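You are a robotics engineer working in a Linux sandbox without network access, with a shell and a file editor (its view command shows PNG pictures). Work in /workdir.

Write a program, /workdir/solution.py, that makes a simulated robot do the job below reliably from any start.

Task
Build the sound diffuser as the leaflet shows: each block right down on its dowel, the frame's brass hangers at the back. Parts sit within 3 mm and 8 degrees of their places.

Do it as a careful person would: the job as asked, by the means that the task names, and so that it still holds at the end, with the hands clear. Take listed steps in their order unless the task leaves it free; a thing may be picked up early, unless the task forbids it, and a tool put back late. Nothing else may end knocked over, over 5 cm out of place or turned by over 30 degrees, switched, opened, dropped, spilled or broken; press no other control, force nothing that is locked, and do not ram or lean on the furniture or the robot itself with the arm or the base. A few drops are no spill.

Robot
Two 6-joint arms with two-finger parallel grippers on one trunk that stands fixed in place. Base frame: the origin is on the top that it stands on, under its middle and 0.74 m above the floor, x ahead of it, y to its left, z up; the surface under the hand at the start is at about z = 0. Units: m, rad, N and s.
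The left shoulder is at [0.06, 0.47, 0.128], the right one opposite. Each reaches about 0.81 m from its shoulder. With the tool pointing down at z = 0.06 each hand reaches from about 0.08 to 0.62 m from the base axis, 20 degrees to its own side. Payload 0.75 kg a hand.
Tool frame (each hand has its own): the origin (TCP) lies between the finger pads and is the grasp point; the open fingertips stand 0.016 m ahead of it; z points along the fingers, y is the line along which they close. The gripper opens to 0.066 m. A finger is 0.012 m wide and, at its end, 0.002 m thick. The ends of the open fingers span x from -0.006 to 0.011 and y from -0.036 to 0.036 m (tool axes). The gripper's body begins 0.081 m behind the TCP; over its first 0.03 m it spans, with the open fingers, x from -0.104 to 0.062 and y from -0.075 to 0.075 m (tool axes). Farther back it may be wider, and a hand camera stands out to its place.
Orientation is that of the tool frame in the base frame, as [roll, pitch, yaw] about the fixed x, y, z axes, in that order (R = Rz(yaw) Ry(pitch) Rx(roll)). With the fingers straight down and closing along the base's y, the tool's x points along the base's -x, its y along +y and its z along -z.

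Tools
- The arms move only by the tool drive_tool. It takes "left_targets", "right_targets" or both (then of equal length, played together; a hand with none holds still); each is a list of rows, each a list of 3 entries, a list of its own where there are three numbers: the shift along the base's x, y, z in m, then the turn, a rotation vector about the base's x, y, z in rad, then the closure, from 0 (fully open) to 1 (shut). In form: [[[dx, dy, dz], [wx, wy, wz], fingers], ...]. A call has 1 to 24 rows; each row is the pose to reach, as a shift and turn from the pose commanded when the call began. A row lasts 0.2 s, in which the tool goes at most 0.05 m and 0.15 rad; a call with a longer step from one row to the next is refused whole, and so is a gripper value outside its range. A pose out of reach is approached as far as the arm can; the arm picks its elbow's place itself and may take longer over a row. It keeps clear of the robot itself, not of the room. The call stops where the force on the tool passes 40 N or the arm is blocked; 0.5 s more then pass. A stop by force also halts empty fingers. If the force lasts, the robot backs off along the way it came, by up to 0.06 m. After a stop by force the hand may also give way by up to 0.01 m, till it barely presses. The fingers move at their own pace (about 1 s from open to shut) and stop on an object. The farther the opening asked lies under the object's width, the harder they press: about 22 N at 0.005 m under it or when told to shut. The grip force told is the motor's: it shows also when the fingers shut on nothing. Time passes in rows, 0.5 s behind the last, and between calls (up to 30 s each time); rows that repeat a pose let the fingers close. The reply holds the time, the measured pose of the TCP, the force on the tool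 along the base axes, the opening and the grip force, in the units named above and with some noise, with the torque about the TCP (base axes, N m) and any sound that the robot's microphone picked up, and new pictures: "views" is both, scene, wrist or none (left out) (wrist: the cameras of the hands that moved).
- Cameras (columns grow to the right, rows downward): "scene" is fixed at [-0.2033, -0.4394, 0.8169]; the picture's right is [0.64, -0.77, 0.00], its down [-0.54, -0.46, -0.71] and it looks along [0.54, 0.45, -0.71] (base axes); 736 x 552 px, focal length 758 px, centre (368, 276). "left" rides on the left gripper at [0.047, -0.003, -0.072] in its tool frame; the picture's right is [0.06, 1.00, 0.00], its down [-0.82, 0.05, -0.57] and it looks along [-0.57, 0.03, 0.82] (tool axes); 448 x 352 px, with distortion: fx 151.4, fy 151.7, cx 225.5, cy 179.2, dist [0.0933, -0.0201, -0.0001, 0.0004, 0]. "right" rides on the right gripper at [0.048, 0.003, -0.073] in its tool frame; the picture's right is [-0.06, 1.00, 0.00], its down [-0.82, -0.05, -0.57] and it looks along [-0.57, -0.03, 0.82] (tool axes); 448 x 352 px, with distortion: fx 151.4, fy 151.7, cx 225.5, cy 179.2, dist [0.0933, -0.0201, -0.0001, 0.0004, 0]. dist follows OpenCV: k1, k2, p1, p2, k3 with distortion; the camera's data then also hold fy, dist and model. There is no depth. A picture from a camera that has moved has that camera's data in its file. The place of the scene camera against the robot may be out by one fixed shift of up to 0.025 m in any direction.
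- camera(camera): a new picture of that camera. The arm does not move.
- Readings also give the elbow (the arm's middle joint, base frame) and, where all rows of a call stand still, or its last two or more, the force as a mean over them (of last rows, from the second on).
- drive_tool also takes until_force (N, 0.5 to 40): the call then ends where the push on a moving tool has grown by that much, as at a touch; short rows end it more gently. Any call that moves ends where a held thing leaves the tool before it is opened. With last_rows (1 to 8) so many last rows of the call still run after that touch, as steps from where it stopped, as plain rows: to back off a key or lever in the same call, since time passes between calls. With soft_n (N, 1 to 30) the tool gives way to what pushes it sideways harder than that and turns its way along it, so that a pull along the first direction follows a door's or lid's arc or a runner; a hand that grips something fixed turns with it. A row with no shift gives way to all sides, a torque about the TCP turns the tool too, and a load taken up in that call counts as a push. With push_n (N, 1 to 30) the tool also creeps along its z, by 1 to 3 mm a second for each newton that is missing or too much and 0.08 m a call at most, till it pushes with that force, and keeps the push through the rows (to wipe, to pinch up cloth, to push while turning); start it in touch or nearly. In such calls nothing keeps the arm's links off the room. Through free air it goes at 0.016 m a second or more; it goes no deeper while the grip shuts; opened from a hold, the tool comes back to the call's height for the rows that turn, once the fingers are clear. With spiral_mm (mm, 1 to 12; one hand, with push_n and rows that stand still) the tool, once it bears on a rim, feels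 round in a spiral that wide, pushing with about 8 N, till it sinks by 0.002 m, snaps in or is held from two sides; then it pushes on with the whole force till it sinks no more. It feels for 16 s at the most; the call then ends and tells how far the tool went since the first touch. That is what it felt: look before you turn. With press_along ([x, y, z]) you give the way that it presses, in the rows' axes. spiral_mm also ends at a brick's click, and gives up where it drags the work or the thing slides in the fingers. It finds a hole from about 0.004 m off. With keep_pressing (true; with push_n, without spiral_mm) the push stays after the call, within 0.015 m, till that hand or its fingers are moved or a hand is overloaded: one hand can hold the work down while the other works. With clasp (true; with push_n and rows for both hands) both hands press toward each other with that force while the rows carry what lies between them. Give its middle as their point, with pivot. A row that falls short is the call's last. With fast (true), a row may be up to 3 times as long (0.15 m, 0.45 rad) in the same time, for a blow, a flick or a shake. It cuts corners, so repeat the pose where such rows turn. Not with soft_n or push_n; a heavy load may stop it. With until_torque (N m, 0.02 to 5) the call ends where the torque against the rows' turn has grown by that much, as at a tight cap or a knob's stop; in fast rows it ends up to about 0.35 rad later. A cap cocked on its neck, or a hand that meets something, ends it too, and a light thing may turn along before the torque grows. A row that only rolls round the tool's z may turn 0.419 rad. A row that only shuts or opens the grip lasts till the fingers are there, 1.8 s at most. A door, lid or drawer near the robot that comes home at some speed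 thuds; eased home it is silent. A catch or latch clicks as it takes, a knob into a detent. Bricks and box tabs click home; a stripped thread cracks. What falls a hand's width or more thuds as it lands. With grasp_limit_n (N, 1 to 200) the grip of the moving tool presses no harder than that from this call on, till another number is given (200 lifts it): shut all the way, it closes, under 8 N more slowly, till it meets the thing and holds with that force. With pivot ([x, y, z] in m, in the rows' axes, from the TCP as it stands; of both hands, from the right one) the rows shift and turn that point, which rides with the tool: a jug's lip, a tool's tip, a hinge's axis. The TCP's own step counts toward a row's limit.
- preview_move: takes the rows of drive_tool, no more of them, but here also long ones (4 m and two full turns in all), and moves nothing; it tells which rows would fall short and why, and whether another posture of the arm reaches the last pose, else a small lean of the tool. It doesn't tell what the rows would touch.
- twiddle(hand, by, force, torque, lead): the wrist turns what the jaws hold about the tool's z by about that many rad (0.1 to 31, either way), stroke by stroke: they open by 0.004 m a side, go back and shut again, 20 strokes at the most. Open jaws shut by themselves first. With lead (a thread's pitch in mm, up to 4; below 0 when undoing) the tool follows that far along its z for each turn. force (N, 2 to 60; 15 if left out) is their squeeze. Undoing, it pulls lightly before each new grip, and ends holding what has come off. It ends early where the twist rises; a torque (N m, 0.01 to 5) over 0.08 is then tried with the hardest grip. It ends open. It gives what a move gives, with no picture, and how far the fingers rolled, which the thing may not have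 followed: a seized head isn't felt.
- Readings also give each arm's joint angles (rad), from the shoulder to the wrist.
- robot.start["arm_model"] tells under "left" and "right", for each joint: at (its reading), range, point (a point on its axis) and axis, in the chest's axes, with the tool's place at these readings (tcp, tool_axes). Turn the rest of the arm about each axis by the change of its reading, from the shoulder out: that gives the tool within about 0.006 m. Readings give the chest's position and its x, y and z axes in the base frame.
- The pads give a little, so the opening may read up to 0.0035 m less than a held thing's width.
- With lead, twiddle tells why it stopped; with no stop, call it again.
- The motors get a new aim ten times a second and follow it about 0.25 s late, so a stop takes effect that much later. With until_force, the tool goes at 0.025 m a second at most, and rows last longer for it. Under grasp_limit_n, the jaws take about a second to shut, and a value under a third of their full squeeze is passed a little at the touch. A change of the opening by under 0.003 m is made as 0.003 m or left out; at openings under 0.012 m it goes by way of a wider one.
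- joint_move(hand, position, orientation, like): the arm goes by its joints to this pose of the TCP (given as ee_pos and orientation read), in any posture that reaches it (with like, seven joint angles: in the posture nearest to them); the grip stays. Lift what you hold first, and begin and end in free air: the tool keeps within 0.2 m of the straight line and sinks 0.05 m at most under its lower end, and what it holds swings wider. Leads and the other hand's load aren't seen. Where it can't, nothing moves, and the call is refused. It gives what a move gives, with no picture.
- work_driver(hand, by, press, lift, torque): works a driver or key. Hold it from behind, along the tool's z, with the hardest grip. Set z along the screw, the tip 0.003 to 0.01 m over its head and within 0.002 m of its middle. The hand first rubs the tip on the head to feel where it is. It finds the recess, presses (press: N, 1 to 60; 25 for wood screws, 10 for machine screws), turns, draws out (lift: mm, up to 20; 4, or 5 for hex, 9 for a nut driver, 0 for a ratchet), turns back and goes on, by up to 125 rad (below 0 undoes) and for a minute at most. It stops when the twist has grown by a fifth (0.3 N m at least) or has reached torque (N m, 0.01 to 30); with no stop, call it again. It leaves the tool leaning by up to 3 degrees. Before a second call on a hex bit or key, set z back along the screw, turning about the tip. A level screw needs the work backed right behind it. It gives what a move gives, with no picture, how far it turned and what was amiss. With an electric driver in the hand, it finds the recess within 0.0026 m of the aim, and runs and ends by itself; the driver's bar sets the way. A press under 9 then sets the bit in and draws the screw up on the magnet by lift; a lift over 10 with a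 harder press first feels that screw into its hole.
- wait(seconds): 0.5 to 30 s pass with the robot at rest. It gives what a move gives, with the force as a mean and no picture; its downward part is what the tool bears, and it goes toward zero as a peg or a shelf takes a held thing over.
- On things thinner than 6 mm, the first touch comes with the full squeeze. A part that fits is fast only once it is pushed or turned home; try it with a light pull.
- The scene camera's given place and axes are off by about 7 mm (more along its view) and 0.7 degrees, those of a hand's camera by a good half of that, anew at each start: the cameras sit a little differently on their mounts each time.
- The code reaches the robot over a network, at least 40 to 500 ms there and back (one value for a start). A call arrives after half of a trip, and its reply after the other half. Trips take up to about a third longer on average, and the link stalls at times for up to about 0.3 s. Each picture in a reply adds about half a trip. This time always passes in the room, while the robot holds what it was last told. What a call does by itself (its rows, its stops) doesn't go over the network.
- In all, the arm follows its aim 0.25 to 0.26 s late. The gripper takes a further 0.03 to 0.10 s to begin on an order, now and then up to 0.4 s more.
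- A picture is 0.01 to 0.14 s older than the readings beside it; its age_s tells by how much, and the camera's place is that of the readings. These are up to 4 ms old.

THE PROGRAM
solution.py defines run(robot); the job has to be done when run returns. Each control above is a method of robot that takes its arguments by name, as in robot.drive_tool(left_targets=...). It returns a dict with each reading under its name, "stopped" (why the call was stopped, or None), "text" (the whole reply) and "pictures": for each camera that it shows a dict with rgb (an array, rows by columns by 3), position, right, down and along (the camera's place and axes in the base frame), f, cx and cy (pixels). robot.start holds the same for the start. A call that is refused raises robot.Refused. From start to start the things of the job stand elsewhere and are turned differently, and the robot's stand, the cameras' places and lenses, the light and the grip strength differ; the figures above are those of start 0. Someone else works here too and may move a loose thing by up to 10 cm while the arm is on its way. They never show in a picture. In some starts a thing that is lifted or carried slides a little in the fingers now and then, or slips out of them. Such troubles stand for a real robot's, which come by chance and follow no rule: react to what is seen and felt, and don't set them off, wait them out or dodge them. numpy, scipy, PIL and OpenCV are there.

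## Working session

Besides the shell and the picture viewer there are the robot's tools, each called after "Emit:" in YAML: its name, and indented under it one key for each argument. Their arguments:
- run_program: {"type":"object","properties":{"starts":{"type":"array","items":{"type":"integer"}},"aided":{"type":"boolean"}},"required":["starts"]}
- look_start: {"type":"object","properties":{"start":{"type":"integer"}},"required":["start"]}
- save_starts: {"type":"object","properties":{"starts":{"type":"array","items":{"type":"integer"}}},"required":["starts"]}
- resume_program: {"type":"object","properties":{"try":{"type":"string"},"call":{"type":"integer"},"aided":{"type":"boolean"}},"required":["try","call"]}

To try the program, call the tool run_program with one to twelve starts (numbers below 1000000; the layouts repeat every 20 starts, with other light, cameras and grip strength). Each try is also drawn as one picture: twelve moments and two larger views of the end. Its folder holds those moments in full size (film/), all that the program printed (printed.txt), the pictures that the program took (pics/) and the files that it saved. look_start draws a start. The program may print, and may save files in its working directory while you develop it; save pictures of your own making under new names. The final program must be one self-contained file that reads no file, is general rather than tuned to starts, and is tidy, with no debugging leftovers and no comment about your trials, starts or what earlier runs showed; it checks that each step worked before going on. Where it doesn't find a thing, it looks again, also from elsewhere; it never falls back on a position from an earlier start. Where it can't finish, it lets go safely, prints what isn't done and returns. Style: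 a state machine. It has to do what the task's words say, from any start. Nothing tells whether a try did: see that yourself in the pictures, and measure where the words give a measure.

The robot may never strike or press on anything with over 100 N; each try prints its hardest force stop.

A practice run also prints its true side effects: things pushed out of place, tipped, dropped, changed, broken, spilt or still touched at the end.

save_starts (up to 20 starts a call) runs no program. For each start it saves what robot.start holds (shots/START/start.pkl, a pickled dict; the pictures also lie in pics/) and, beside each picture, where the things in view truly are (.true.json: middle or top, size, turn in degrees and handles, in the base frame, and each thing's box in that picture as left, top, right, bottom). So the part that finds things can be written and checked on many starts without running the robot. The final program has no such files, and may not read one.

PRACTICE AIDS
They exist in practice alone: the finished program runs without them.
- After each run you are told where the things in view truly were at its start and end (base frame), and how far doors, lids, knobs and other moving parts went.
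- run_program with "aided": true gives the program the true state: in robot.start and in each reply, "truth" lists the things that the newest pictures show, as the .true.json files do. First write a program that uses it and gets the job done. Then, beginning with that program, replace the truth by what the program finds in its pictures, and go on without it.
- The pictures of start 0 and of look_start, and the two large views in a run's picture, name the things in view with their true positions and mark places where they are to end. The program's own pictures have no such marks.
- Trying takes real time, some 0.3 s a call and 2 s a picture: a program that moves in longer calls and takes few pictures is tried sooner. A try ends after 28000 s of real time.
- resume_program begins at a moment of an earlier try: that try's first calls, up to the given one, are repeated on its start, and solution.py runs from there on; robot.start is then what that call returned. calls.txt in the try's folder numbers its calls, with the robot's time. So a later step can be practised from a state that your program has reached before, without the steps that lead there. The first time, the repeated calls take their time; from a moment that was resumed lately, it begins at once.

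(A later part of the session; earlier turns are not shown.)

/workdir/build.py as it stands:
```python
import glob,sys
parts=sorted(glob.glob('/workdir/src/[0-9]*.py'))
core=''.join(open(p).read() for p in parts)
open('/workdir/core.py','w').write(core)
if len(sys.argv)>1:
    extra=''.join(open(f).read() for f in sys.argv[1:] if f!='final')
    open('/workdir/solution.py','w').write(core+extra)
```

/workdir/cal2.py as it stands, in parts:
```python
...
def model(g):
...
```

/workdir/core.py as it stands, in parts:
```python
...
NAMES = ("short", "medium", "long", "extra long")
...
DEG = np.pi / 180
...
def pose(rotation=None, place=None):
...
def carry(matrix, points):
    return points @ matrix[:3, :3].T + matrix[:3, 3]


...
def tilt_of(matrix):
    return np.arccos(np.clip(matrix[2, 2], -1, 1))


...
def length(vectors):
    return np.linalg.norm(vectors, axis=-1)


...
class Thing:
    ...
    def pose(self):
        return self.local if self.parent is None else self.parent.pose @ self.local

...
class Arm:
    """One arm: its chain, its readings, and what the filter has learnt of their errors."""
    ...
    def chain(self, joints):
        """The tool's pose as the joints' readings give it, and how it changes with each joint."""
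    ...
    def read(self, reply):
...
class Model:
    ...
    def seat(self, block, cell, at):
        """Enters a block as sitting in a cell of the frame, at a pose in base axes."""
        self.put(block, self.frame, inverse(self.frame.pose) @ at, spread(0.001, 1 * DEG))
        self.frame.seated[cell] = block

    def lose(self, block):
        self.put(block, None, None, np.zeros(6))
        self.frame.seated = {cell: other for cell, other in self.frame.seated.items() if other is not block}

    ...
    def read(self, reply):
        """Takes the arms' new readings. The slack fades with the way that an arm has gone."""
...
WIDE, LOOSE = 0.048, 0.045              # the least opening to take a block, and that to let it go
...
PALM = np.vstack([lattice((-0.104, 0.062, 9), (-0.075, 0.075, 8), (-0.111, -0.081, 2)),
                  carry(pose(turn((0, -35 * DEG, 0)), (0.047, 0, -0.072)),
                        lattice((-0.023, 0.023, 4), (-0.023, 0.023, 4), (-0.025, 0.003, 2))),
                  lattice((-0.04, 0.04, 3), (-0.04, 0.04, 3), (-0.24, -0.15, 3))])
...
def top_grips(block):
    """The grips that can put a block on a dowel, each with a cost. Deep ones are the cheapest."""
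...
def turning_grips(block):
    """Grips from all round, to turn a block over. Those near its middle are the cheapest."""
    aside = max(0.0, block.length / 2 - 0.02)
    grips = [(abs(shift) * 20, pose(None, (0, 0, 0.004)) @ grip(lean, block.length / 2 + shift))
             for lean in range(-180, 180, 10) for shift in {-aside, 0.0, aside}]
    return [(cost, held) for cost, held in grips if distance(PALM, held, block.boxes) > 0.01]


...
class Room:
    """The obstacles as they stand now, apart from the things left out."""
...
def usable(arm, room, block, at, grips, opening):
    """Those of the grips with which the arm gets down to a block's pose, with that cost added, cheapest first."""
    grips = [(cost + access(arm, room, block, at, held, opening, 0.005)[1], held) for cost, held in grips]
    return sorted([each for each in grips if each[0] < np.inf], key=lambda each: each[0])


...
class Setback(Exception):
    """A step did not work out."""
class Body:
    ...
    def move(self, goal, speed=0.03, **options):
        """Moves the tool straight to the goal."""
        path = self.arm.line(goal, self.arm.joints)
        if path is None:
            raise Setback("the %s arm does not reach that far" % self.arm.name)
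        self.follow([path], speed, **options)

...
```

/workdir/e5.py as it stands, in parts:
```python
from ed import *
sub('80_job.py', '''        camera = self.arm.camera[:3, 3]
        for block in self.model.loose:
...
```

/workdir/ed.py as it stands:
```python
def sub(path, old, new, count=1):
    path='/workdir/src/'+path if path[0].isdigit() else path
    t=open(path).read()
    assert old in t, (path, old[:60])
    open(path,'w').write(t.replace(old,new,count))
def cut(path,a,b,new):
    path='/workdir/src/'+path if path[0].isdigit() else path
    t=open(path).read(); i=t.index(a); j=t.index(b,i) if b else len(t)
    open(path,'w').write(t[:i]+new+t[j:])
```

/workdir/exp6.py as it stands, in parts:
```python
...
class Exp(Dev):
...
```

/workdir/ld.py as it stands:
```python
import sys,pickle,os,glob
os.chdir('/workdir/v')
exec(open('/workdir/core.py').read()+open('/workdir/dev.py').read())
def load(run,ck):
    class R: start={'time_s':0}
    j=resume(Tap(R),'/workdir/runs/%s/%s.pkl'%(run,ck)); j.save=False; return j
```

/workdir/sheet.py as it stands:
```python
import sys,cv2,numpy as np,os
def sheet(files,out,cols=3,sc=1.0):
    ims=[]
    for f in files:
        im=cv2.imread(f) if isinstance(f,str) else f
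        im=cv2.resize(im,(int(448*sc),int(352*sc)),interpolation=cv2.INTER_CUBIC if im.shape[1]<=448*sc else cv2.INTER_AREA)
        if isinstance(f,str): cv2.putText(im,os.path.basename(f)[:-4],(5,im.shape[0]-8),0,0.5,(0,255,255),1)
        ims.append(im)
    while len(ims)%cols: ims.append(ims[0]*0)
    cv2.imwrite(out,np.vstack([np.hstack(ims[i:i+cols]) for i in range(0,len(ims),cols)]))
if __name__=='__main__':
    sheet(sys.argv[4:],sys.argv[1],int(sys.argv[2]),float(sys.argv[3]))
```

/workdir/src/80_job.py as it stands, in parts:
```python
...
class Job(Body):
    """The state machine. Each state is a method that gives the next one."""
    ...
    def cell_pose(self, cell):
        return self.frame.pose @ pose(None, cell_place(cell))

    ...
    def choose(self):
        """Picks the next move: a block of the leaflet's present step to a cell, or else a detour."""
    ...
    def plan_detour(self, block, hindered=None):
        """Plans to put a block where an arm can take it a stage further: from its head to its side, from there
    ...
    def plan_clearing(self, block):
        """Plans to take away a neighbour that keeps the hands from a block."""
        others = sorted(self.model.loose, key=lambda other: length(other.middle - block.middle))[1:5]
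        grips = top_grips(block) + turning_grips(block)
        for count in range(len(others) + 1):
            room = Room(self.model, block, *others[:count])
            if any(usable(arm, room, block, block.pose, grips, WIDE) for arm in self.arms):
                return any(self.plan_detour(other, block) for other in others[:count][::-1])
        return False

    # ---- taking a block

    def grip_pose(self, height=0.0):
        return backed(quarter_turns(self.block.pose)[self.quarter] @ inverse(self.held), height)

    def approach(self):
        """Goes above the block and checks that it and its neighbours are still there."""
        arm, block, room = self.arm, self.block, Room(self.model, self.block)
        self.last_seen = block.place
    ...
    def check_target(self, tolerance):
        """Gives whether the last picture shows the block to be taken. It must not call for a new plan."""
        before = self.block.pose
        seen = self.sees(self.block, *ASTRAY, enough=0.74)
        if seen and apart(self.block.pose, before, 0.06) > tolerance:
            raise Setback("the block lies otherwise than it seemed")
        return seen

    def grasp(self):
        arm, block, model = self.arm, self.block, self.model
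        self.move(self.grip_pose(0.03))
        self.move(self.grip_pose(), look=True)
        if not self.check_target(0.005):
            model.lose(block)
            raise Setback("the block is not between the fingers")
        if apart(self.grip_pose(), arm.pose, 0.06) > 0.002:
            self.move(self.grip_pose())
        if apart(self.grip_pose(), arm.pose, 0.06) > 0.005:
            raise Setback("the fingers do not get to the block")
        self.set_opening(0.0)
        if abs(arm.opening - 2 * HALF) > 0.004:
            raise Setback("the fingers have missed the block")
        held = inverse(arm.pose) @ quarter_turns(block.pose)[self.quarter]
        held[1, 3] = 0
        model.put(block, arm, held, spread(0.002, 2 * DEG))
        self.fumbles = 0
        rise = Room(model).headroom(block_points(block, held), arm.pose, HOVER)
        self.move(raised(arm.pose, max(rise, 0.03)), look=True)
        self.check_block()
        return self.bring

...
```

```bash
cd /workdir; cat > t11.py <<'E'
exec(open('/workdir/ld.py').read())
rows=[]
for d in sorted(glob.glob('/workdir/runs/02[0-6]_*')):
    if '023' in d or '025' in d: continue
    c=pickle.load(open(d+'/calls.pkl','rb')); arms={s:Arm(s,c[0]) for s in ('left','right')}
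    for i,x in enumerate(c[1:],1):
        s='left' if 'left_targets' in x[1] else 'right'; r=x[2]; a=arms[s]
        T=pose(Rotation.from_euler('xyz',r[s+'_orientation']).as_matrix(),r[s+'_ee_pos']); P=carry(T,PALM)
        sh=a.shoulder; el=np.array(r[s+'_elbow'])
        low=P[P[:,2]<0.2]
        d1=length((low-sh)[:,:2]).min() if len(low) else 1
        t=np.clip((P-sh)@(el-sh)/((el-sh)@(el-sh)),0,1); d2=length(P-sh-t[:,None]*(el-sh)).min()
        w=T[:3,3]-.095*T[:3,2]; d3=length((w-sh)[:2])
        rows.append((round(d1,3),round(d2,3),round(d3,3),"robot's body" in r['text'],os.path.basename(d),i,(T[:3,3]*1e3).round()))
for k in range(3):
    print('by',k)
    for r in sorted(rows,key=lambda r:r[k])[:12]: print(r)
print([r for r in rows if r[3]])
E
python3 t11.py; python3 sheet.py v/a.jpg 2 1 runs/026_start29/o_058.jpg runs/026_start29/o_063.jpg runs/026_start29/o_066.jpg runs/026_start29/o_072.jpg; grep -A22 '== choose call 58' runs/026_start29/log.txt | cut -c1-200
```

```text
by 0
(np.float64(0.048), np.float64(0.073), np.float64(0.098), False, '026_start33', 307, array([169., 407., 158.]))
(np.float64(0.048), np.float64(0.073), np.float64(0.098), False, '026_start33', 311, array([167., 405., 160.]))
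(np.float64(0.063), np.float64(0.063), np.float64(0.144), False, '026_start33', 100, array([206., 472.,  50.]))
(np.float64(0.064), np.float64(0.082), np.float64(0.145), False, '020_start13', 79, array([206., 470., 105.]))
(np.float64(0.064), np.float64(0.064), np.float64(0.187), False, '022_start26', 18, array([ 150., -339.,   34.]))
(np.float64(0.064), np.float64(0.069), np.float64(0.188), False, '022_start26', 19, array([ 149., -338.,   73.]))
(np.float64(0.064), np.float64(0.071), np.float64(0.145), False, '026_start33', 99, array([207., 471.,  79.]))
(np.float64(0.065), np.float64(0.071), np.float64(0.146), False, '020_start13', 80, array([208., 472.,  78.]))
(np.float64(0.065), np.float64(0.065), np.float64(0.146), False, '020_start13', 81, array([208., 472.,  48.]))
(np.float64(0.065), np.float64(0.065), np.float64(0.146), False, '020_start13', 82, array([208., 472.,  48.]))
(np.float64(0.065), np.float64(0.071), np.float64(0.146), False, '020_start13', 83, array([208., 471.,  78.]))
(np.float64(0.065), np.float64(0.064), np.float64(0.187), False, '022_start26', 17, array([ 150., -339.,   35.]))
by 1
(np.float64(0.063), np.float64(0.063), np.float64(0.144), False, '026_start33', 100, array([206., 472.,  50.]))
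(np.float64(0.065), np.float64(0.064), np.float64(0.187), False, '022_start26', 17, array([ 150., -339.,   35.]))
(np.float64(0.064), np.float64(0.064), np.float64(0.187), False, '022_start26', 18, array([ 150., -339.,   34.]))
(np.float64(0.065), np.float64(0.065), np.float64(0.146), False, '020_start13', 81, array([208., 472.,  48.]))
(np.float64(0.065), np.float64(0.065), np.float64(0.146), False, '020_start13', 82, array([208., 472.,  48.]))
(np.float64(0.065), np.float64(0.065), np.float64(0.146), False, '026_start33', 101, array([207., 473.,  48.]))
(np.float64(0.066), np.float64(0.066), np.float64(0.185), False, '020_start16', 83, array([190., 390.,  50.]))
(np.float64(0.066), np.float64(0.066), np.float64(0.146), False, '026_start33', 102, array([209., 473.,  48.]))
(np.float64(0.066), np.float64(0.067), np.float64(0.185), False, '020_start16', 84, array([190., 390.,  50.]))
(np.float64(0.068), np.float64(0.067), np.float64(0.192), False, '022_start26', 85, array([163., 349.,  62.]))
(np.float64(0.068), np.float64(0.067), np.float64(0.192), False, '022_start26', 86, array([163., 349.,  62.]))
(np.float64(0.066), np.float64(0.069), np.float64(0.19), False, '022_start26', 16, array([ 151., -337.,   65.]))
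by 2
(1, np.float64(0.124), np.float64(0.079), False, '021_start23', 94, array([135., 478., 241.]))
(np.float64(0.048), np.float64(0.073), np.float64(0.098), False, '026_start33', 307, array([169., 407., 158.]))
(np.float64(0.048), np.float64(0.073), np.float64(0.098), False, '026_start33', 311, array([167., 405., 160.]))
(1, np.float64(0.144), np.float64(0.132), False, '021_start23', 149, array([182., 511., 243.]))
(np.float64(0.063), np.float64(0.063), np.float64(0.144), False, '026_start33', 100, array([206., 472.,  50.]))
(np.float64(0.064), np.float64(0.082), np.float64(0.145), False, '020_start13', 79, array([206., 470., 105.]))
(np.float64(0.064), np.float64(0.071), np.float64(0.145), False, '026_start33', 99, array([207., 471.,  79.]))
(np.float64(0.065), np.float64(0.071), np.float64(0.146), False, '020_start13', 80, array([208., 472.,  78.]))
(np.float64(0.065), np.float64(0.065), np.float64(0.146), False, '020_start13', 81, array([208., 472.,  48.]))
(np.float64(0.065), np.float64(0.065), np.float64(0.146), False, '020_start13', 82, array([208., 472.,  48.]))
(np.float64(0.065), np.float64(0.071), np.float64(0.146), False, '020_start13', 83, array([208., 471.,  78.]))
(np.float64(0.066), np.float64(0.084), np.float64(0.146), False, '026_start33', 98, array([208., 468., 106.]))
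[(np.float64(0.111), np.float64(0.111), np.float64(0.187), True, '022_start21', 404, array([ 153., -292.,   40.])), (np.float64(0.075), np.float64(0.077), np.float64(0.155), True, '026_start34', 82, array([203., 396.,  76.]))]
== choose call 58 t 164 real 240 cpu 28
   SETBACK choose no arm gets at the short block
== recover call 58 t 164 real 244 cpu 31
   60 t171 l at [275 118 170] err [-0.0 0.2 -0.3|0.1 0.2 -0.0] F [ 0.4 -0.1 -2.4] op 49.3 C
   61 t174 l at [321 118 251] err [-0.4 0.2 0.5|0.1 0.0 0.0] F [-2.9  3.1 -2.4] op 49.3
   61 WATCH cam [0.6 -0.5 -0.5|-0.2 0.1 -0.0] fr [-0.1 -1.6] 86 F81 x91 m96 l99 S94 x90 m100 *S93 l98 x88 m91 l96 m97 x90 l100 S96 g98 
== search call 61 t 174 real 254 cpu 33
   62 t179 l at [270 421 250] err [0.2 0.0 0.4|0.1 -0.2 -0.1] F [ 1.7 -1.8  2.1] op 49.3
   63 t182 r at [258 -84 240] err [-1.1 -0.1 0.0|0.1 -0.0 -0.0] F [-2.6 -5.6 -2.3] op 66.0
   63 WATCH cam [0.2 1.1 0.5|-0.1 -0.1 -0.0] fr [-0.  -0.2] 91 F91 m94 l100 S92 *S83 l94 m99 x98 l88 m100 S99 g93 
   63 WATCH cam [0.0 0.1 0.0|-0.0 0.0 -0.0] fr [ 0. -0.] 91 F90 m94 l100 S92 *S84 s100 l94 m99 x98 s100 l88 m100 S99 g93 
   lost 0 frame [311.6   97.46  -0.27] -93.2225710027661 fixtures [array([565.27,  60.32, -22.5 ]), array([200., 770.,   0.]), array([ 200. , -649.8,    0. ])]
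== choose call 63 t 182 real 264 cpu 34
   SETBACK choose no arm gets at the short block
== recover call 63 t 182 real 267 cpu 37
   65 t190 r at [277 -43 249] err [0.6 -0.3 -0.6|0.3 -0.2 -0.2] F [-3.3 -7.6 -3.2] op 66.0
   65 WATCH cam [0.1 0.6 0.1|0.0 -0.0 -0.1] fr [0.3 0.8] 93 F92 x73 m96 l99 S93 *S96 m98 x86 l86 m99 S100 g93 
== search call 65 t 190 real 276 cpu 39
   66 t194 r at [ 282 -146  239] err [0.4 0.1 -0.7|0.1 0.1 0.1] F [3.3 5.2 2.8] op 66.0
   66 WATCH cam [-0.2 -0.2 0.6|0.0 -0.0 0.1] fr [0.1 0. ] 92 F94 S87 *S82 x98 l100 m100 x90 l90 m100 S96 g98 
   66 WATCH cam [-0.0 -0.0 0.0|-0.0 -0.0 0.0] fr [ 0. -0.] 92 F94 S87 *S82 x98 s100 l100 m100 x90 s100 l90 m100 S96 g98 
   lost 0 frame [311.53  97.17  -0.29] -93.31061809127435 fixtures [array([565.27,  60.32, -22.5 ]), array([200., 770.,   0.]), array([ 200. , -649.8,    0. ])]
== choose call 66 t 194 real 281 cpu 40
```

View /workdir/v/a.jpg

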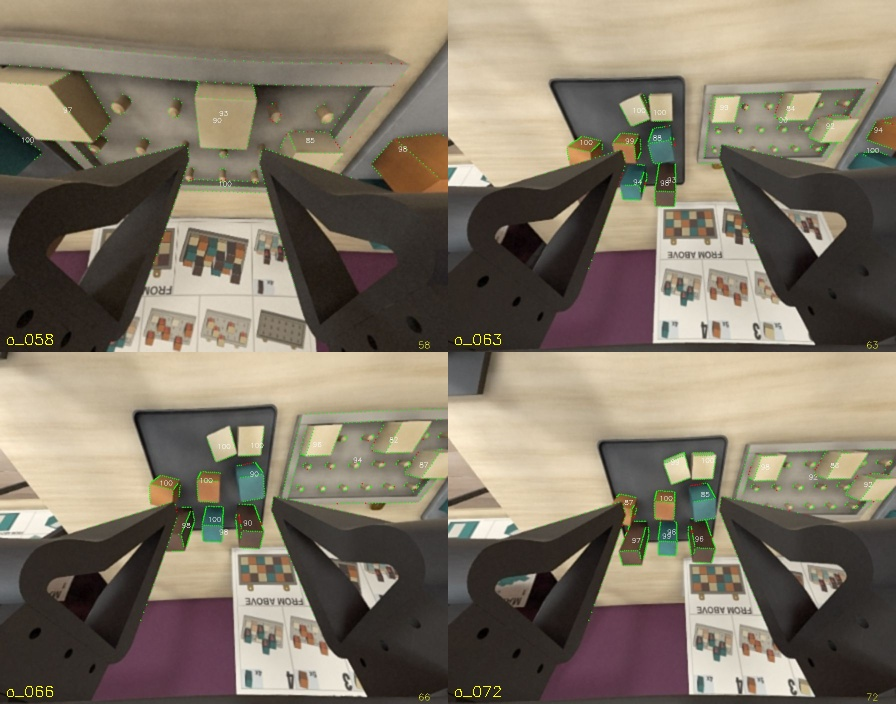

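```bash
cd /workdir; python3 - <<'E'
from ed import *
cut('80_job.py','''        others = sorted(self.model.loose, key=lambda other: length(other.middle - block.middle))[1:5]''','''    # ---- taking a block''','''        others = sorted(self.model.loose, key=lambda other: length(other.middle - block.middle))[1:5]
        grips, tried = top_grips(block) + turning_grips(block), []
        for gone in itertools.chain(*(itertools.combinations(others, count) for count in range(5))):
            room = Room(self.model, block, *gone)
            if any(usable(arm, room, block, block.pose, grips, WIDE) for arm in self.arms):
                if not gone or any(self.plan_detour(other, block) for other in gone if other not in tried):
                    return bool(gone)
                tried += gone
        return False

''')
E
python3 build.py; cat > t10.py <<'E'
exec(open('/workdir/ld.py').read())
for run,ck in (('026_start29','ck_058_choose'),):
    j=load(run,ck); j.use=lambda arm: setattr(j,'arm',arm)
    for k in range(4):
        t=time.process_time(); print(Job.choose(j).__name__, j.arm.name, NAMES[j.block.kind], j.block.place, j.cell or j.spot[:3,3], (np.pi-tilt_of(j.held))/DEG, time.process_time()-t)
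        if j.cell: j.model.seat(j.block,j.cell,j.cell_pose(j.cell))
        else: j.block.local=j.spot
E
python3 t10.py; grep -A26 '== choose call 52' runs/026_start33/log.txt | cut -c1-200;  python3 sheet.py v/a.jpg 2 1 runs/026_start33/o_05[2-9].jpg
```

```text
approach right medium [ 0.33 -0.18  0.  ] [0.15 0.   0.  ] 7.99999999999996 3.635359819
approach right short [ 0.26 -0.15  0.  ] (0, 3) 29.99999999999999 0.5098633499999998
approach right short [ 0.26 -0.1   0.  ] (1, 4) 14.999999999999982 0.28976597900000023
approach right medium [0.15 0.   0.  ] (0, 5) 14.999999999999982 0.7095593099999995
== choose call 52 t 124 real 207 cpu 27
   plan right short [ 210. -153.    6.] -> (0, 3) lean 22 tip 16.0
== approach call 52 t 124 real 207 cpu 27
   53 t129 r at [ 210 -154   93] err [0.1 -1.6 -1.5|-0.2 0.1 0.0] F [0.8 1.  1.4] op 60.2
   53 WATCH cam [-0.6 -0.5 1.6|0.1 0.4 0.2] fr [ 0.4 -0.2] 90 F89 x92 *s100 l95 m99 x86 l99 m97 g95 
      hole short [None, np.False_] False
== grasp call 53 t 129 real 212 cpu 27
   54 t130 r at [ 210 -153   70] err [-0.6 0.1 0.2|-0.4 -0.0 0.0] F [0.4 1.4 2.4] op 60.2
   55 t132 r at [ 210 -152   47] err [-0.3 0.2 7.4|0.6 -0.3 -0.2] F [-2.7 -4.8 18.5] op 59.2
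   55 WATCH cam [-0.3 -0.5 0.5|0.1 0.1 0.1] fr [-0.1  0. ] 0 x89 l62 m100 x88 m100 g97 *s1 
   SETBACK grasp the block is not between the fingers
== recover call 55 t 132 real 218 cpu 28
   57 t135 r at [ 210 -153  167] err [0.3 -0.1 -2.1|-0.3 0.0 0.1] F [ 0.1  0.5 -3.4] op 63.2 C
   58 t138 r at [213  -9 247] err [1.1 0.5 -2.7|-0.4 -0.3 -0.1] F [-2.9 -8.6 -4.7] op 63.2
   58 WATCH cam [1.3 1.2 -0.1|0.0 -0.0 -0.3] fr [2.1 1. ] 84 F85 x71 m90 l95 s97 x80 m94 x80 S98 l79 m97 S71 g94 
== search call 58 t 138 real 226 cpu 29
   59 t141 r at [ 226 -166  236] err [1.5 0.8 -3.8|0.1 -0.3 0.2] F [2.4 4.3 2.3] op 63.2
   59 WATCH cam [-0.1 0.2 -0.0|-0.2 -0.1 -0.1] fr [-0.   0.1] 87 F84 x91 l83 m100 x78 S97 l79 m81 S90 g98 
   59 WATCH cam [-0.0 0.0 0.1|-0.0 -0.0 0.0] fr [-0.  0.] 87 F84 x91 *s100 l83 m100 x78 S97 l86 m81 S90 g98 
   lost 0 frame [245.8  128.63  -0.5 ] -100.11401626064514 fixtures [array([503.16, 163.1 , -22.5 ]), array([200., 780.,   0.]), array([ 200., -650.,    0.])]
== choose call 59 t 141 real 231 cpu 30
   plan right short [228. -99.   6.] -> (0, 3) lean 22 tip 16.0
== approach call 59 t 141 real 231 cpu 30
   60 t145 r at [ 228 -100   94] err [1.1 -0.6 -0.9|0.0 0.2 -0.1] F [-0.1  0.3  1.3] op 60.5
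   60 WATCH cam [-1.5 -0.6 0.8|-0.1 0.1 0.2] fr [0.1 0.1] 91 F92 *s100 l96 m90 x77 l97 m98 S81 g97 
      hole short [None, np.False_] False
== grasp call 60 t 145 real 234 cpu 31
```

View /workdir/v/a.jpg

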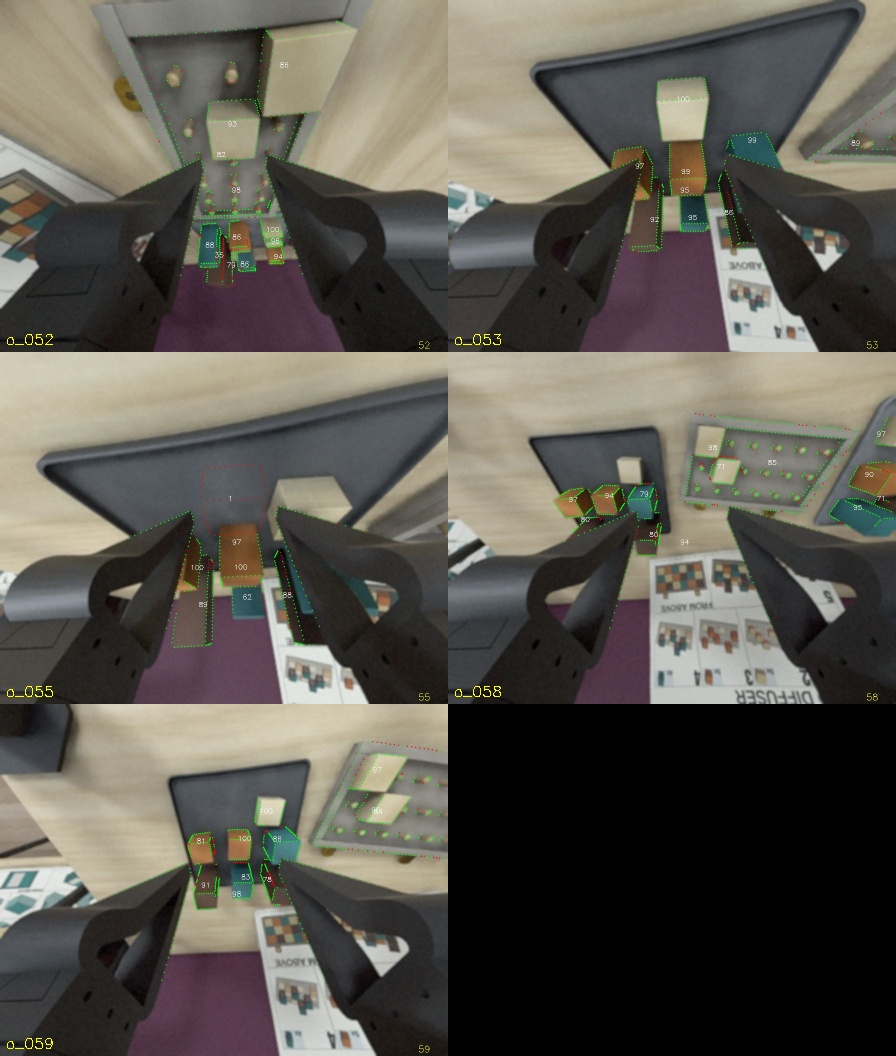

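```bash
cd /workdir; python3 - <<'E'
from ed import *
sub('80_job.py','''        self.move(self.grip_pose(0.03))
        self.move(self.grip_pose(), look=True)
        if not self.check_target(0.005):
            model.lose(block)
            raise Setback("the block is not between the fingers")
''','''        for height in (0.032, 0.0):
            self.move(self.grip_pose(height), look=True)
            if not self.check_target(0.005):
                model.lose(block)
                raise Setback("the block is not in line with the fingers")
''')
sub('80_job.py','''    def grasp(self):
''','''    def grasp(self):
        """Goes down by sight, shuts the fingers and lifts the block."""
''')
E
cat > cfg.py <<'E'
SEED=5
Exp.share=0.35; Exp.late=0.3
E
python3 build.py dev.py exp6.py cfg.py
```

```text
(no output)
```

Emit:
run_program:
  starts: [29,35,36,37,38,39]
  aided: true

```text
start 29: the program ran to its end; ended at 1381 s after 506 calls; force stops 0; side effects: none; picture: runs/027_start29/film.png
truly, at the start (base frame, m): diffuser frame middle [0.322, 0.102, 0.016], turned -92.0 degrees; extra long block middle [0.387, 0.463, 0.057], turned -85.0 degrees; extra long block middle [0.399, -0.101, 0.057], turned -95.0 degrees; extra long block middle [0.392, 0.394, 0.057], turned -83.0 degrees; long block middle [0.402, -0.17, 0.044], turned -95.0 degrees; long block middle [0.396, 0.323, 0.044], turned -90.0 degrees; extra long block middle [0.401, -0.238, 0.057], turned -92.0 degrees; medium block middle [0.317, 0.456, 0.032], turned -89.0 degrees; long block middle [0.317, -0.101, 0.044], turned 7.0 degrees; long block middle [0.321, 0.385, 0.044], turned -91.0 degrees; medium block middle [0.329, -0.172, 0.032], turned -95.0 degrees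; medium block middle [0.328, 0.316, 0.032], turned -82.0 degrees; medium block middle [0.336, -0.256, 0.032], turned 73.0 degrees; medium block middle [0.245, 0.449, 0.032], turned -90.0 degrees; short block middle [0.261, -0.1, 0.019], turned -91.0 degrees; short block middle [0.25, 0.381, 0.019], turned -82.0 degrees
truly, at the end (base frame, m): diffuser frame middle [0.322, 0.102, 0.016], turned -92.0 degrees; extra long block middle [0.353, 0.199, 0.068], turned -92.0 degrees; extra long block middle [0.346, 0.043, 0.068], turned -93.0 degrees; extra long block middle [0.273, 0.163, 0.068], turned -92.0 degrees; long block middle [0.269, 0.085, 0.055], turned -2.0 degrees; long block middle [0.349, 0.12, 0.055], turned -2.0 degrees; extra long block middle [0.31, 0.122, 0.068], turned -2.0 degrees; medium block middle [0.274, 0.203, 0.043], turned -93.0 degrees; long block middle [0.305, 0.005, 0.055], turned -93.0 degrees; long block middle [0.312, 0.162, 0.055], turned -92.0 degrees; medium block middle [0.344, 0.003, 0.043], turned 88.0 degrees; medium block middle [0.351, 0.16, 0.043], turned -92.0 degrees; medium block middle [0.268, 0.045, 0.043], turned 178.0 degrees; medium block middle [0.309, 0.083, 0.043], turned 88.0 degrees; short block middle [0.307, 0.044, 0.03], turned -2.0 degrees; short block middle [0.314, 0.2, 0.03], turned 178.0 degrees
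Setback: dropped
Setback: dropped
Setback: dropped
Setback: the block is the wrong way round
Setback: dropped
Setback: dropped
Setback: dropped
Setback: dropped
Setback: dropped
The diffuser is built.
seated 18 calls 506

start 35: the program ran to its end; ended at 1235 s after 502 calls; force stops 0; side effects: none; picture: runs/027_start35/film.png
truly, at the start (base frame, m): diffuser frame middle [0.319, 0.104, 0.016], turned -93.0 degrees; extra long block middle [0.402, 0.461, 0.057], turned -89.0 degrees; extra long block middle [0.399, -0.1, 0.057], turned -95.0 degrees; extra long block middle [0.401, 0.392, 0.057], turned -87.0 degrees; long block middle [0.402, -0.17, 0.044], turned -95.0 degrees; long block middle [0.399, 0.32, 0.044], turned -95.0 degrees; extra long block middle [0.401, -0.238, 0.057], turned -92.0 degrees; medium block middle [0.331, 0.459, 0.032], turned -93.0 degrees; long block middle [0.331, -0.099, 0.044], turned -93.0 degrees; long block middle [0.33, 0.389, 0.044], turned -96.0 degrees; medium block middle [0.337, -0.161, 0.032], turned -129.0 degrees; medium block middle [0.33, 0.307, 0.032], turned 113.0 degrees; medium block middle [0.338, -0.227, 0.032], turned 29.0 degrees; medium block middle [0.258, 0.458, 0.032], turned -94.0 degrees; short block middle [0.261, -0.1, 0.019], turned -91.0 degrees; short block middle [0.259, 0.39, 0.019], turned -86.0 degrees
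truly, at the end (base frame, m): diffuser frame middle [0.319, 0.104, 0.016], turned -93.0 degrees; extra long block middle [0.27, 0.165, 0.068], turned -94.0 degrees; extra long block middle [0.342, 0.044, 0.068], turned -94.0 degrees; extra long block middle [0.35, 0.2, 0.068], turned -93.0 degrees; long block middle [0.266, 0.087, 0.055], turned 87.0 degrees; long block middle [0.346, 0.122, 0.055], turned -93.0 degrees; extra long block middle [0.307, 0.124, 0.068], turned -3.0 degrees; medium block middle [0.305, 0.084, 0.043], turned 177.0 degrees; long block middle [0.301, 0.007, 0.055], turned -93.0 degrees; long block middle [0.309, 0.163, 0.055], turned -93.0 degrees; medium block middle [0.264, 0.047, 0.043], turned 88.0 degrees; medium block middle [0.348, 0.161, 0.043], turned 87.0 degrees; medium block middle [0.34, 0.004, 0.043], turned 87.0 degrees; medium block middle [0.272, 0.204, 0.043], turned -93.0 degrees; short block middle [0.262, 0.009, 0.03], turned -3.0 degrees; short block middle [0.311, 0.202, 0.03], turned 177.0 degrees
Setback: dropped
Setback: another block is not where it was
Setback: dropped
Setback: dropped
Setback: dropped
Setback: the block is not where it was
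Setback: the block lies otherwise than it seemed
Setback: the block lies otherwise than it seemed
Setback: the block is not where it was
Setback: the block lies otherwise than it seemed
Setback: the block is not where it was
Setback: the left arm finds no way
Setback: dropped
Setback: dropped
Setback: dropped
Setback: dropped
The diffuser is built.
seated 18 calls 502

start 36: the program ran to its end; ended at 367 s after 81 calls; force stops 0; side effects: none; picture: runs/027_start36/film.png
truly, at the start (base frame, m): diffuser frame middle [0.261, 0.051, 0.016], turned -85.0 degrees; extra long block middle [0.334, 0.396, 0.057], turned -88.0 degrees; extra long block middle [0.349, -0.15, 0.057], turned -95.0 degrees; extra long block middle [0.335, 0.327, 0.057], turned -86.0 degrees; long block middle [0.352, -0.22, 0.044], turned -95.0 degrees; long block middle [0.335, 0.256, 0.044], turned -94.0 degrees; extra long block middle [0.34, -0.283, 0.057], turned -52.0 degrees; long block middle [0.273, -0.139, 0.044], turned 14.0 degrees; long block middle [0.264, 0.323, 0.044], turned -95.0 degrees; medium block middle [0.279, -0.222, 0.032], turned -95.0 degrees; medium block middle [0.257, 0.241, 0.032], turned -129.0 degrees; medium block middle [0.28, -0.29, 0.032], turned -87.0 degrees; medium block middle [0.191, 0.391, 0.032], turned -93.0 degrees; short block middle [0.211, -0.15, 0.019], turned -91.0 degrees; short block middle [0.193, 0.322, 0.019], turned -85.0 degrees; short block middle [0.211, -0.22, 0.019], turned -96.0 degrees
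truly, at the end (base frame, m): diffuser frame middle [0.261, 0.052, 0.016], turned -85.0 degrees; extra long block middle [0.334, 0.396, 0.057], turned -88.0 degrees; extra long block middle [0.349, -0.15, 0.057], turned -95.0 degrees; extra long block middle [0.335, 0.327, 0.057], turned -86.0 degrees; long block middle [0.352, -0.22, 0.044], turned -95.0 degrees; long block middle [0.335, 0.256, 0.044], turned -94.0 degrees; extra long block middle [0.34, -0.283, 0.057], turned -52.0 degrees; medium block middle [0.264, 0.393, 0.032], turned -92.0 degrees; long block middle [0.273, -0.139, 0.044], turned 14.0 degrees; long block middle [0.264, 0.323, 0.044], turned -95.0 degrees; medium block middle [0.279, -0.222, 0.032], turned -95.0 degrees; medium block middle [0.257, 0.241, 0.032], turned -129.0 degrees; medium block middle [0.28, -0.29, 0.032], turned -87.0 degrees; medium block middle [0.191, 0.391, 0.032], turned -93.0 degrees; short block middle [0.211, -0.15, 0.019], turned -91.0 degrees; short block middle [0.193, 0.322, 0.019], turned -85.0 degrees
Setback: dropped
Setback: no arm gets at the short block
Setback: no arm gets at the short block
Setback: no arm gets at the short block
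Setback: no arm gets at the short block
Setback: no arm gets at the short block
Setback: no arm gets at the short block
Not done: 4 of the short blocks.
Not done: 5 of the medium blocks.
Not done: 4 of the long blocks.
Not done: 4 of the extra long blocks.
The diffuser has not passed the last look.
seated 1 calls 81

start 37: the program ran to its end; ended at 986 s after 407 calls; force stops 0; side effects: none; picture: runs/027_start37/film.png
truly, at the start (base frame, m): diffuser frame middle [0.323, 0.112, 0.016], turned -86.0 degrees; extra long block middle [0.39, 0.456, 0.057], turned -86.0 degrees; extra long block middle [0.399, -0.101, 0.057], turned -95.0 degrees; extra long block middle [0.393, 0.387, 0.057], turned -85.0 degrees; long block middle [0.402, -0.17, 0.044], turned -95.0 degrees; long block middle [0.394, 0.315, 0.044], turned -92.0 degrees; extra long block middle [0.401, -0.238, 0.057], turned -92.0 degrees; medium block middle [0.32, 0.451, 0.032], turned -90.0 degrees; long block middle [0.331, -0.1, 0.044], turned -93.0 degrees; long block middle [0.322, 0.38, 0.044], turned -93.0 degrees; medium block middle [0.329, -0.172, 0.032], turned -95.0 degrees; medium block middle [0.337, 0.3, 0.032], turned 63.0 degrees; medium block middle [0.33, -0.24, 0.032], turned -87.0 degrees; medium block middle [0.247, 0.447, 0.032], turned -92.0 degrees; short block middle [0.261, -0.1, 0.019], turned -91.0 degrees; short block middle [0.251, 0.379, 0.019], turned -83.0 degrees
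truly, at the end (base frame, m): diffuser frame middle [0.323, 0.112, 0.016], turned -86.0 degrees; extra long block middle [0.343, 0.211, 0.068], turned -176.0 degrees; extra long block middle [0.353, 0.055, 0.068], turned -87.0 degrees; extra long block middle [0.267, 0.167, 0.068], turned -86.0 degrees; long block middle [0.272, 0.089, 0.055], turned 4.0 degrees; long block middle [0.348, 0.133, 0.055], turned 4.0 degrees; extra long block middle [0.309, 0.13, 0.068], turned 4.0 degrees; medium block middle [0.345, 0.172, 0.043], turned -176.0 degrees; long block middle [0.316, 0.013, 0.055], turned -86.0 degrees; long block middle [0.306, 0.17, 0.055], turned -87.0 degrees; medium block middle [0.355, 0.015, 0.043], turned 4.0 degrees; medium block middle [0.311, 0.091, 0.043], turned 4.0 degrees; medium block middle [0.275, 0.049, 0.043], turned 4.0 degrees; medium block middle [0.264, 0.206, 0.043], turned 4.0 degrees; short block middle [0.314, 0.053, 0.03], turned 3.0 degrees; short block middle [0.303, 0.209, 0.03], turned -176.0 degrees
Setback: dropped
Setback: dropped
Setback: dropped
Setback: dropped
Setback: dropped
Setback: dropped
Setback: dropped
Setback: dropped
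The diffuser is built.
seated 18 calls 407

start 38: the program ran to its end; ended at 1019 s after 387 calls; force stops 0; side effects: none; picture: runs/027_start38/film.png
truly, at the start (base frame, m): diffuser frame middle [0.329, 0.104, 0.016], turned -83.0 degrees; extra long block middle [0.402, 0.461, 0.057], turned -89.0 degrees; extra long block middle [0.394, -0.1, 0.057], turned -96.0 degrees; extra long block middle [0.401, 0.392, 0.057], turned -87.0 degrees; long block middle [0.395, -0.169, 0.044], turned -96.0 degrees; long block middle [0.399, 0.32, 0.044], turned -95.0 degrees; extra long block middle [0.393, -0.238, 0.057], turned -93.0 degrees; medium block middle [0.331, 0.46, 0.032], turned -93.0 degrees; long block middle [0.325, -0.098, 0.044], turned -93.0 degrees; long block middle [0.33, 0.389, 0.044], turned -96.0 degrees; medium block middle [0.322, -0.17, 0.032], turned -96.0 degrees; medium block middle [0.341, 0.308, 0.032], turned -21.0 degrees; medium block middle [0.322, -0.239, 0.032], turned -88.0 degrees; medium block middle [0.258, 0.458, 0.032], turned -94.0 degrees; short block middle [0.255, -0.097, 0.019], turned -92.0 degrees; short block middle [0.259, 0.39, 0.019], turned -86.0 degrees
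truly, at the end (base frame, m): diffuser frame middle [0.329, 0.105, 0.016], turned -83.0 degrees; extra long block middle [0.27, 0.157, 0.068], turned -82.0 degrees; extra long block middle [0.313, 0.122, 0.068], turned -83.0 degrees; extra long block middle [0.343, 0.205, 0.068], turned -83.0 degrees; long block middle [0.28, 0.079, 0.055], turned -83.0 degrees; long block middle [0.353, 0.127, 0.055], turned -173.0 degrees; extra long block middle [0.362, 0.05, 0.068], turned 7.0 degrees; medium block middle [0.348, 0.166, 0.043], turned -173.0 degrees; long block middle [0.328, 0.006, 0.055], turned -82.0 degrees; long block middle [0.308, 0.161, 0.055], turned -83.0 degrees; medium block middle [0.368, 0.01, 0.043], turned 7.0 degrees; medium block middle [0.319, 0.083, 0.043], turned -82.0 degrees; medium block middle [0.285, 0.039, 0.043], turned 7.0 degrees; medium block middle [0.265, 0.195, 0.043], turned -83.0 degrees; short block middle [0.275, 0.117, 0.03], turned 7.0 degrees; short block middle [0.304, 0.2, 0.03], turned -173.0 degrees
Setback: dropped
Setback: dropped
Setback: dropped
Setback: dropped
Setback: dropped
Setback: dropped
Setback: the left arm was stopped: stopped in row 1 (left hand): the held thing left the tool; the commanded pose is now the measured one
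Setback: dropped
The diffuser is built.
seated 18 calls 387

start 39: the program ran to its end; ended at 1264 s after 465 calls; force stops 0; side effects: none; picture: runs/027_start39/film.png
truly, at the start (base frame, m): diffuser frame middle [0.302, 0.108, 0.016], turned -90.0 degrees; extra long block middle [0.394, 0.464, 0.057], turned -88.0 degrees; extra long block middle [0.4, -0.104, 0.057], turned -96.0 degrees; extra long block middle [0.395, 0.395, 0.057], turned -86.0 degrees; long block middle [0.401, -0.174, 0.044], turned -96.0 degrees; long block middle [0.395, 0.324, 0.044], turned -93.0 degrees; extra long block middle [0.399, -0.242, 0.057], turned -93.0 degrees; medium block middle [0.323, 0.461, 0.032], turned -92.0 degrees; long block middle [0.331, -0.102, 0.044], turned -94.0 degrees; long block middle [0.324, 0.39, 0.044], turned -94.0 degrees; medium block middle [0.328, -0.174, 0.032], turned -96.0 degrees; medium block middle [0.327, 0.321, 0.032], turned -85.0 degrees; medium block middle [0.328, -0.243, 0.032], turned -88.0 degrees; medium block middle [0.25, 0.458, 0.032], turned -93.0 degrees; short block middle [0.262, -0.101, 0.019], turned -92.0 degrees; short block middle [0.253, 0.39, 0.019], turned -85.0 degrees
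truly, at the end (base frame, m): diffuser frame middle [0.302, 0.108, 0.016], turned -90.0 degrees; extra long block middle [0.328, 0.206, 0.068], turned -90.0 degrees; extra long block middle [0.289, 0.128, 0.068], turned -89.0 degrees; extra long block middle [0.25, 0.167, 0.068], turned -90.0 degrees; long block middle [0.25, 0.089, 0.055], turned -179.0 degrees; long block middle [0.328, 0.128, 0.055], turned -90.0 degrees; extra long block middle [0.329, 0.05, 0.068], turned 1.0 degrees; medium block middle [0.328, 0.167, 0.043], turned -180.0 degrees; long block middle [0.29, 0.011, 0.055], turned -90.0 degrees; long block middle [0.289, 0.167, 0.055], turned -89.0 degrees; medium block middle [0.25, 0.049, 0.043], turned 1.0 degrees; medium block middle [0.289, 0.089, 0.043], turned 0.0 degrees; medium block middle [0.329, 0.01, 0.043], turned 1.0 degrees; medium block middle [0.249, 0.206, 0.043], turned -89.0 degrees; short block middle [0.328, 0.089, 0.03], turned 0.0 degrees; short block middle [0.289, 0.206, 0.03], turned -180.0 degrees
Setback: dropped
Setback: the block is not where it was
Setback: the block is not in line with the fingers
Setback: the block lies otherwise than it seemed
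Setback: the block is not in line with the fingers
Setback: the block is not where it was
Setback: the block lies otherwise than it seemed
Setback: the block is not in line with the fingers
Setback: the block lies otherwise than it seemed
Setback: the block lies otherwise than it seemed
Setback: dropped
Setback: dropped
Setback: the right arm does not reach that far
Setback: the right arm finds no way
Setback: dropped
The diffuser is built.
seated 18 calls 465
```

```bash
cd /workdir; python3 brief.py 027_start35 027_start36 027_start39 | cut -c1-260; ls runs/027_start36/o_0[2-6]* | tr '\n' ' '
```

```text
runs/027_start35
  c17 t62 R S [ 255 -241 5] -> (2, 5) l15 d160 DROP S 10 11 [259 8 89] !!bring dropped n 9 F 8.5 m 84
  c39 t111 R S [ 256 -172 5] -> (1, 4) l15 d195 !!approach another block is not where it was ex S [258 -43 32] FOUND [257 -43 19] axis [0.09 1 0 ] n 7 F 6.5 m 97
  c48 t144 R S [ 256 -172 5] -> (1, 4) l15 d195 DROP S 5 16 [263 -91 167] !!bring dropped n 7 F 7.8 m 87
  c73 t198 L S [255 388 3] -> (1, 0) l15 d160 DROP S 3 16 [243 348 110] !!bring dropped n 9 F 4.6 m 98
  c95 t249 L S [257 318 4] -> (2, 2) l15 d195 DROP S 5 10 [264 134 90] !!bring dropped n 9 F 5.5 m 69
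  c106 t274 L S [187 232 7] -> (2, 2) l15 d195 !!approach block is not where it was n 6 F 5.2 m 44
  c113 t296 L S [188 232 4] -> (2, 2) l15 d195 !!approach block lies otherwise than it seemed n 4 F 3.3 m 38
  c118 t311 L S [189 226 -5] -> (2, 2) l15 d160 !!approach block lies otherwise than it seemed n 3 F 4.6 m 23
  c122 t322 L S [196 231 6] -> (2, 2) l15 d195 !!approach block is not where it was n 6 F 3.6 m 50
  c129 t346 L S [188 232 3] -> (2, 2) l15 d195 !!approach block lies otherwise than it seemed n 4 F 3.7 m 35
  c134 t361 L S [188 227 -4] -> (2, 2) l15 d160 !!approach block is not where it was ex S [189 235 21] FOUND [191 232 19] axis [-0.99 0.13 0 ] n 8 F 4.0 m 11
  c144 t395 L S [206 230 19] -> [170 -40 0] l40 d147 n 9 F 4.7 m 70
  c170 t460 R S [256 -57 19] -> [130 -15 19] l100 d209 n 8 F 11.1 m 74
  c180 t486 R S [130 -15 20] -> [130 -15 19] l90 d220 n 8 F 11.6 m 82
  c190 t510 L S [131 -15 19] -> [110 120 0] l40 d147 stow !!bring left arm finds no way n 11 F 8.7 m 77
  c241 t630 L M [328 459 3] -> (1, 3) l15 d160 DROP M 4 20 [324 415 172] !!bring dropped n 7 F 4.8 m 91
  c264 t682 R M [ 332 -163 4] -> (0, 5) l22 d270 DROP M 4 12 [325 -73 194] !!bring dropped ex M [ 271 -185 17] FOUND [ 273 -180 23] axis [-0.83 -0.56 0 ] n 10 F 7.6 m 90
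  c291 t755 R M [ 296 -164 23] -> [130 0 0] l50 d289 n 9 F 6.6 m 97
  c333 t849 R L [ 396 -172 3] -> (2, 3) l30 d160 DROP L 16 20 [261 84 178] !!bring dropped ex L [243 -78 36] FOUND [240 -77 30] axis [-0.48 -0.88 0.01] n 10 F 5.9 m 93
  c378 t962 R L [259 -42 30] -> [ 257 -101 5] l60 d167 n 9 F 4.8 m 89
  c404 t1022 R X [ 394 -102 3] -> (0, 4) l30 d270 DROP X 4 11 [327 -18 255] !!bring dropped n 7 F 6.5 m 91
  c468 t1153 R X [ 395 -240 3] -> [130 0 0] l15 d270 n 9 F 6.3 m 97
  seats 18 worst [1.1, 1.4, 0.7, 0.8, 1.1, 0.8] Fmax 15.4 min* [11, 23, 35] == finish call 501 t 1232 real 1626 cpu 196
runs/027_start36
  c28 t87 R S [ 207 -221 5] -> (1, 4) l8 d195 DROP S 15 17 [251 -7 100] !!bring dropped ex S [271 -56 41] FOUND [271 -54 43] axis [ 0.94 -0.34 0.08] n 10 F 7.9 m 91
  c40 t130 !!choose no arm gets at short block ex S [274 -55 38] FOUND [271 -54 43] axis [ 0.94 -0.34 0.08] n 5 F 6.8 m 90
  c47 t172 !!choose no arm gets at short block ex S [272 -56 40] FOUND [271 -54 43] axis [ 0.94 -0.34 0.08] n 5 F 7.6 m 89
  c55 t216 !!choose no arm gets at short block ex S [273 -56 38] FOUND [271 -54 43] axis [ 0.94 -0.34 0.08] n 5 F 8.8 m 89
  c63 t258 !!choose no arm gets at short block ex S [272 -55 41] FOUND [271 -54 43] axis [ 0.94 -0.34 0.08] n 5 F 5.7 m 89
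  c70 t300 !!choose no arm gets at short block ex S [273 -55 38] FOUND [272 -54 43] axis [ 0.94 -0.34 0.08] n 5 F 8.2 m 90
  c78 t344 !!choose no arm gets at short block n 2 F 3.4 m 0
  seats 1 worst [0.4, 0.3, 0.5, 0.5, 0.2, 0.4] Fmax 15.7 min* [86, 89, 89] == finish call 80 t 362 real 503 cpu 153
runs/027_start39
  c67 t174 L S [251 319 4] -> (2, 2) l15 d195 DROP S 5 10 [248 138 90] !!bring dropped ex S [251 261 26] ex S [297 252 30] n 14 F 4.7 m 19
  c85 t235 L S [250 258 4] -> (2, 2) l15 d195 !!approach block is not where it was n 5 F 4.2 m 19
  c91 t255 L S [251 256 -0] -> (2, 2) l15 d195 !!grasp block is not in line with fingers n 8 F 4.1 m 28
  c100 t283 L S [250 256 5] -> (2, 2) l15 d195 !!approach block lies otherwise than it seemed n 4 F 4.1 m 18
  c105 t299 L S [251 267 7] -> (2, 2) l15 d195 !!grasp block is not in line with fingers n 5 F 4.5 m 58
  c111 t320 L S [251 256 1] -> (2, 2) l15 d195 !!approach block is not where it was n 5 F 3.5 m 21
  c117 t341 L S [250 257 4] -> (2, 2) l15 d195 !!approach block lies otherwise than it seemed n 3 F 4.5 m 22
  c121 t355 L S [250 268 8] -> (2, 2) l15 d195 !!grasp block is not in line with fingers n 6 F 4.4 m 39
  c128 t378 L S [250 257 4] -> (2, 2) l15 d195 !!approach block lies otherwise than it seemed n 4 F 3.7 m 27
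  c133 t394 L S [251 267 9] -> (2, 2) l15 d195 !!grasp block lies otherwise than it seemed n 5 F 4.7 m 27
  c164 t472 L M [319 462 4] -> (0, 1) l15 d270 DROP M 5 19 [304 408 168] !!bring dropped n 7 F 4.6 m 92
  c186 t527 L M [323 322 4] -> (1, 3) l15 d160 DROP M 15 18 [286 89 128] !!bring dropped ex M [204 82 45] FOUND [195 82 34] axis [-0.47 -0.81 -0.35] n 10 F 5.7 m 88
  c198 t566 L M [208 104 44] -> [130 87 19] l120 d308 n 9 F 6.4 m 98
  c236 t688 R M [130 87 18] -> [130 0 0] l50 d289 !!release right arm does not reach that far !!recover right arm finds no way n 10 F 5.7 m 95
  c285 t810 R L [ 397 -174 3] -> (2, 3) l30 d160 DROP L 19 20 [247 89 179] !!bring dropped ex L [295 364 109] ex L [ 37 -159 50] FOUND [ 15 -188 19] axis [-0.7 -0.71 0 ] n 23 F 6.4 m 95
  c346 t979 R L [ 44 -160 19] -> [130 0 0] l50 d182 n 9 F 5.3 m 89
  c431 t1176 R X [ 397 -104 4] -> [130 0 0] l15 d270 n 9 F 7.8 m 95
  seats 18 worst [1.0, 1.4, 0.5, 1.0, 0.9, 0.8] Fmax 15.5 min* [18, 19, 19] == finish call 464 t 1260 real 1718 cpu 265
runs/027_start36/o_020.jpg runs/027_start36/o_022.jpg runs/027_start36/o_023.jpg runs/027_start36/o_024.jpg runs/027_start36/o_026.jpg runs/027_start36/o_028.jpg runs/027_start36/o_029.jpg runs/027_start36/o_030.jpg runs/027_start36/o_031.jpg runs/027_start36/o_033.jpg runs/027_start36/o_037.jpg runs/027_start36/o_038.jpg runs/027_start36/o_039.jpg runs/027_start36/o_040.jpg runs/027_start36/o_044.jpg runs/027_start36/o_045.jpg runs/027_start36/o_046.jpg runs/027_start36/o_047.jpg runs/027_start36/o_051.jpg runs/027_start36/o_052.jpg runs/027_start36/o_053.jpg runs/027_start36/o_055.jpg runs/027_start36/o_059.jpg runs/027_start36/o_060.jpg runs/027_start36/o_061.jpg runs/027_start36/o_063.jpg runs/027_start36/o_067.jpg runs/027_start36/o_068.jpg runs/027_start36/o_069.jpg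 
```

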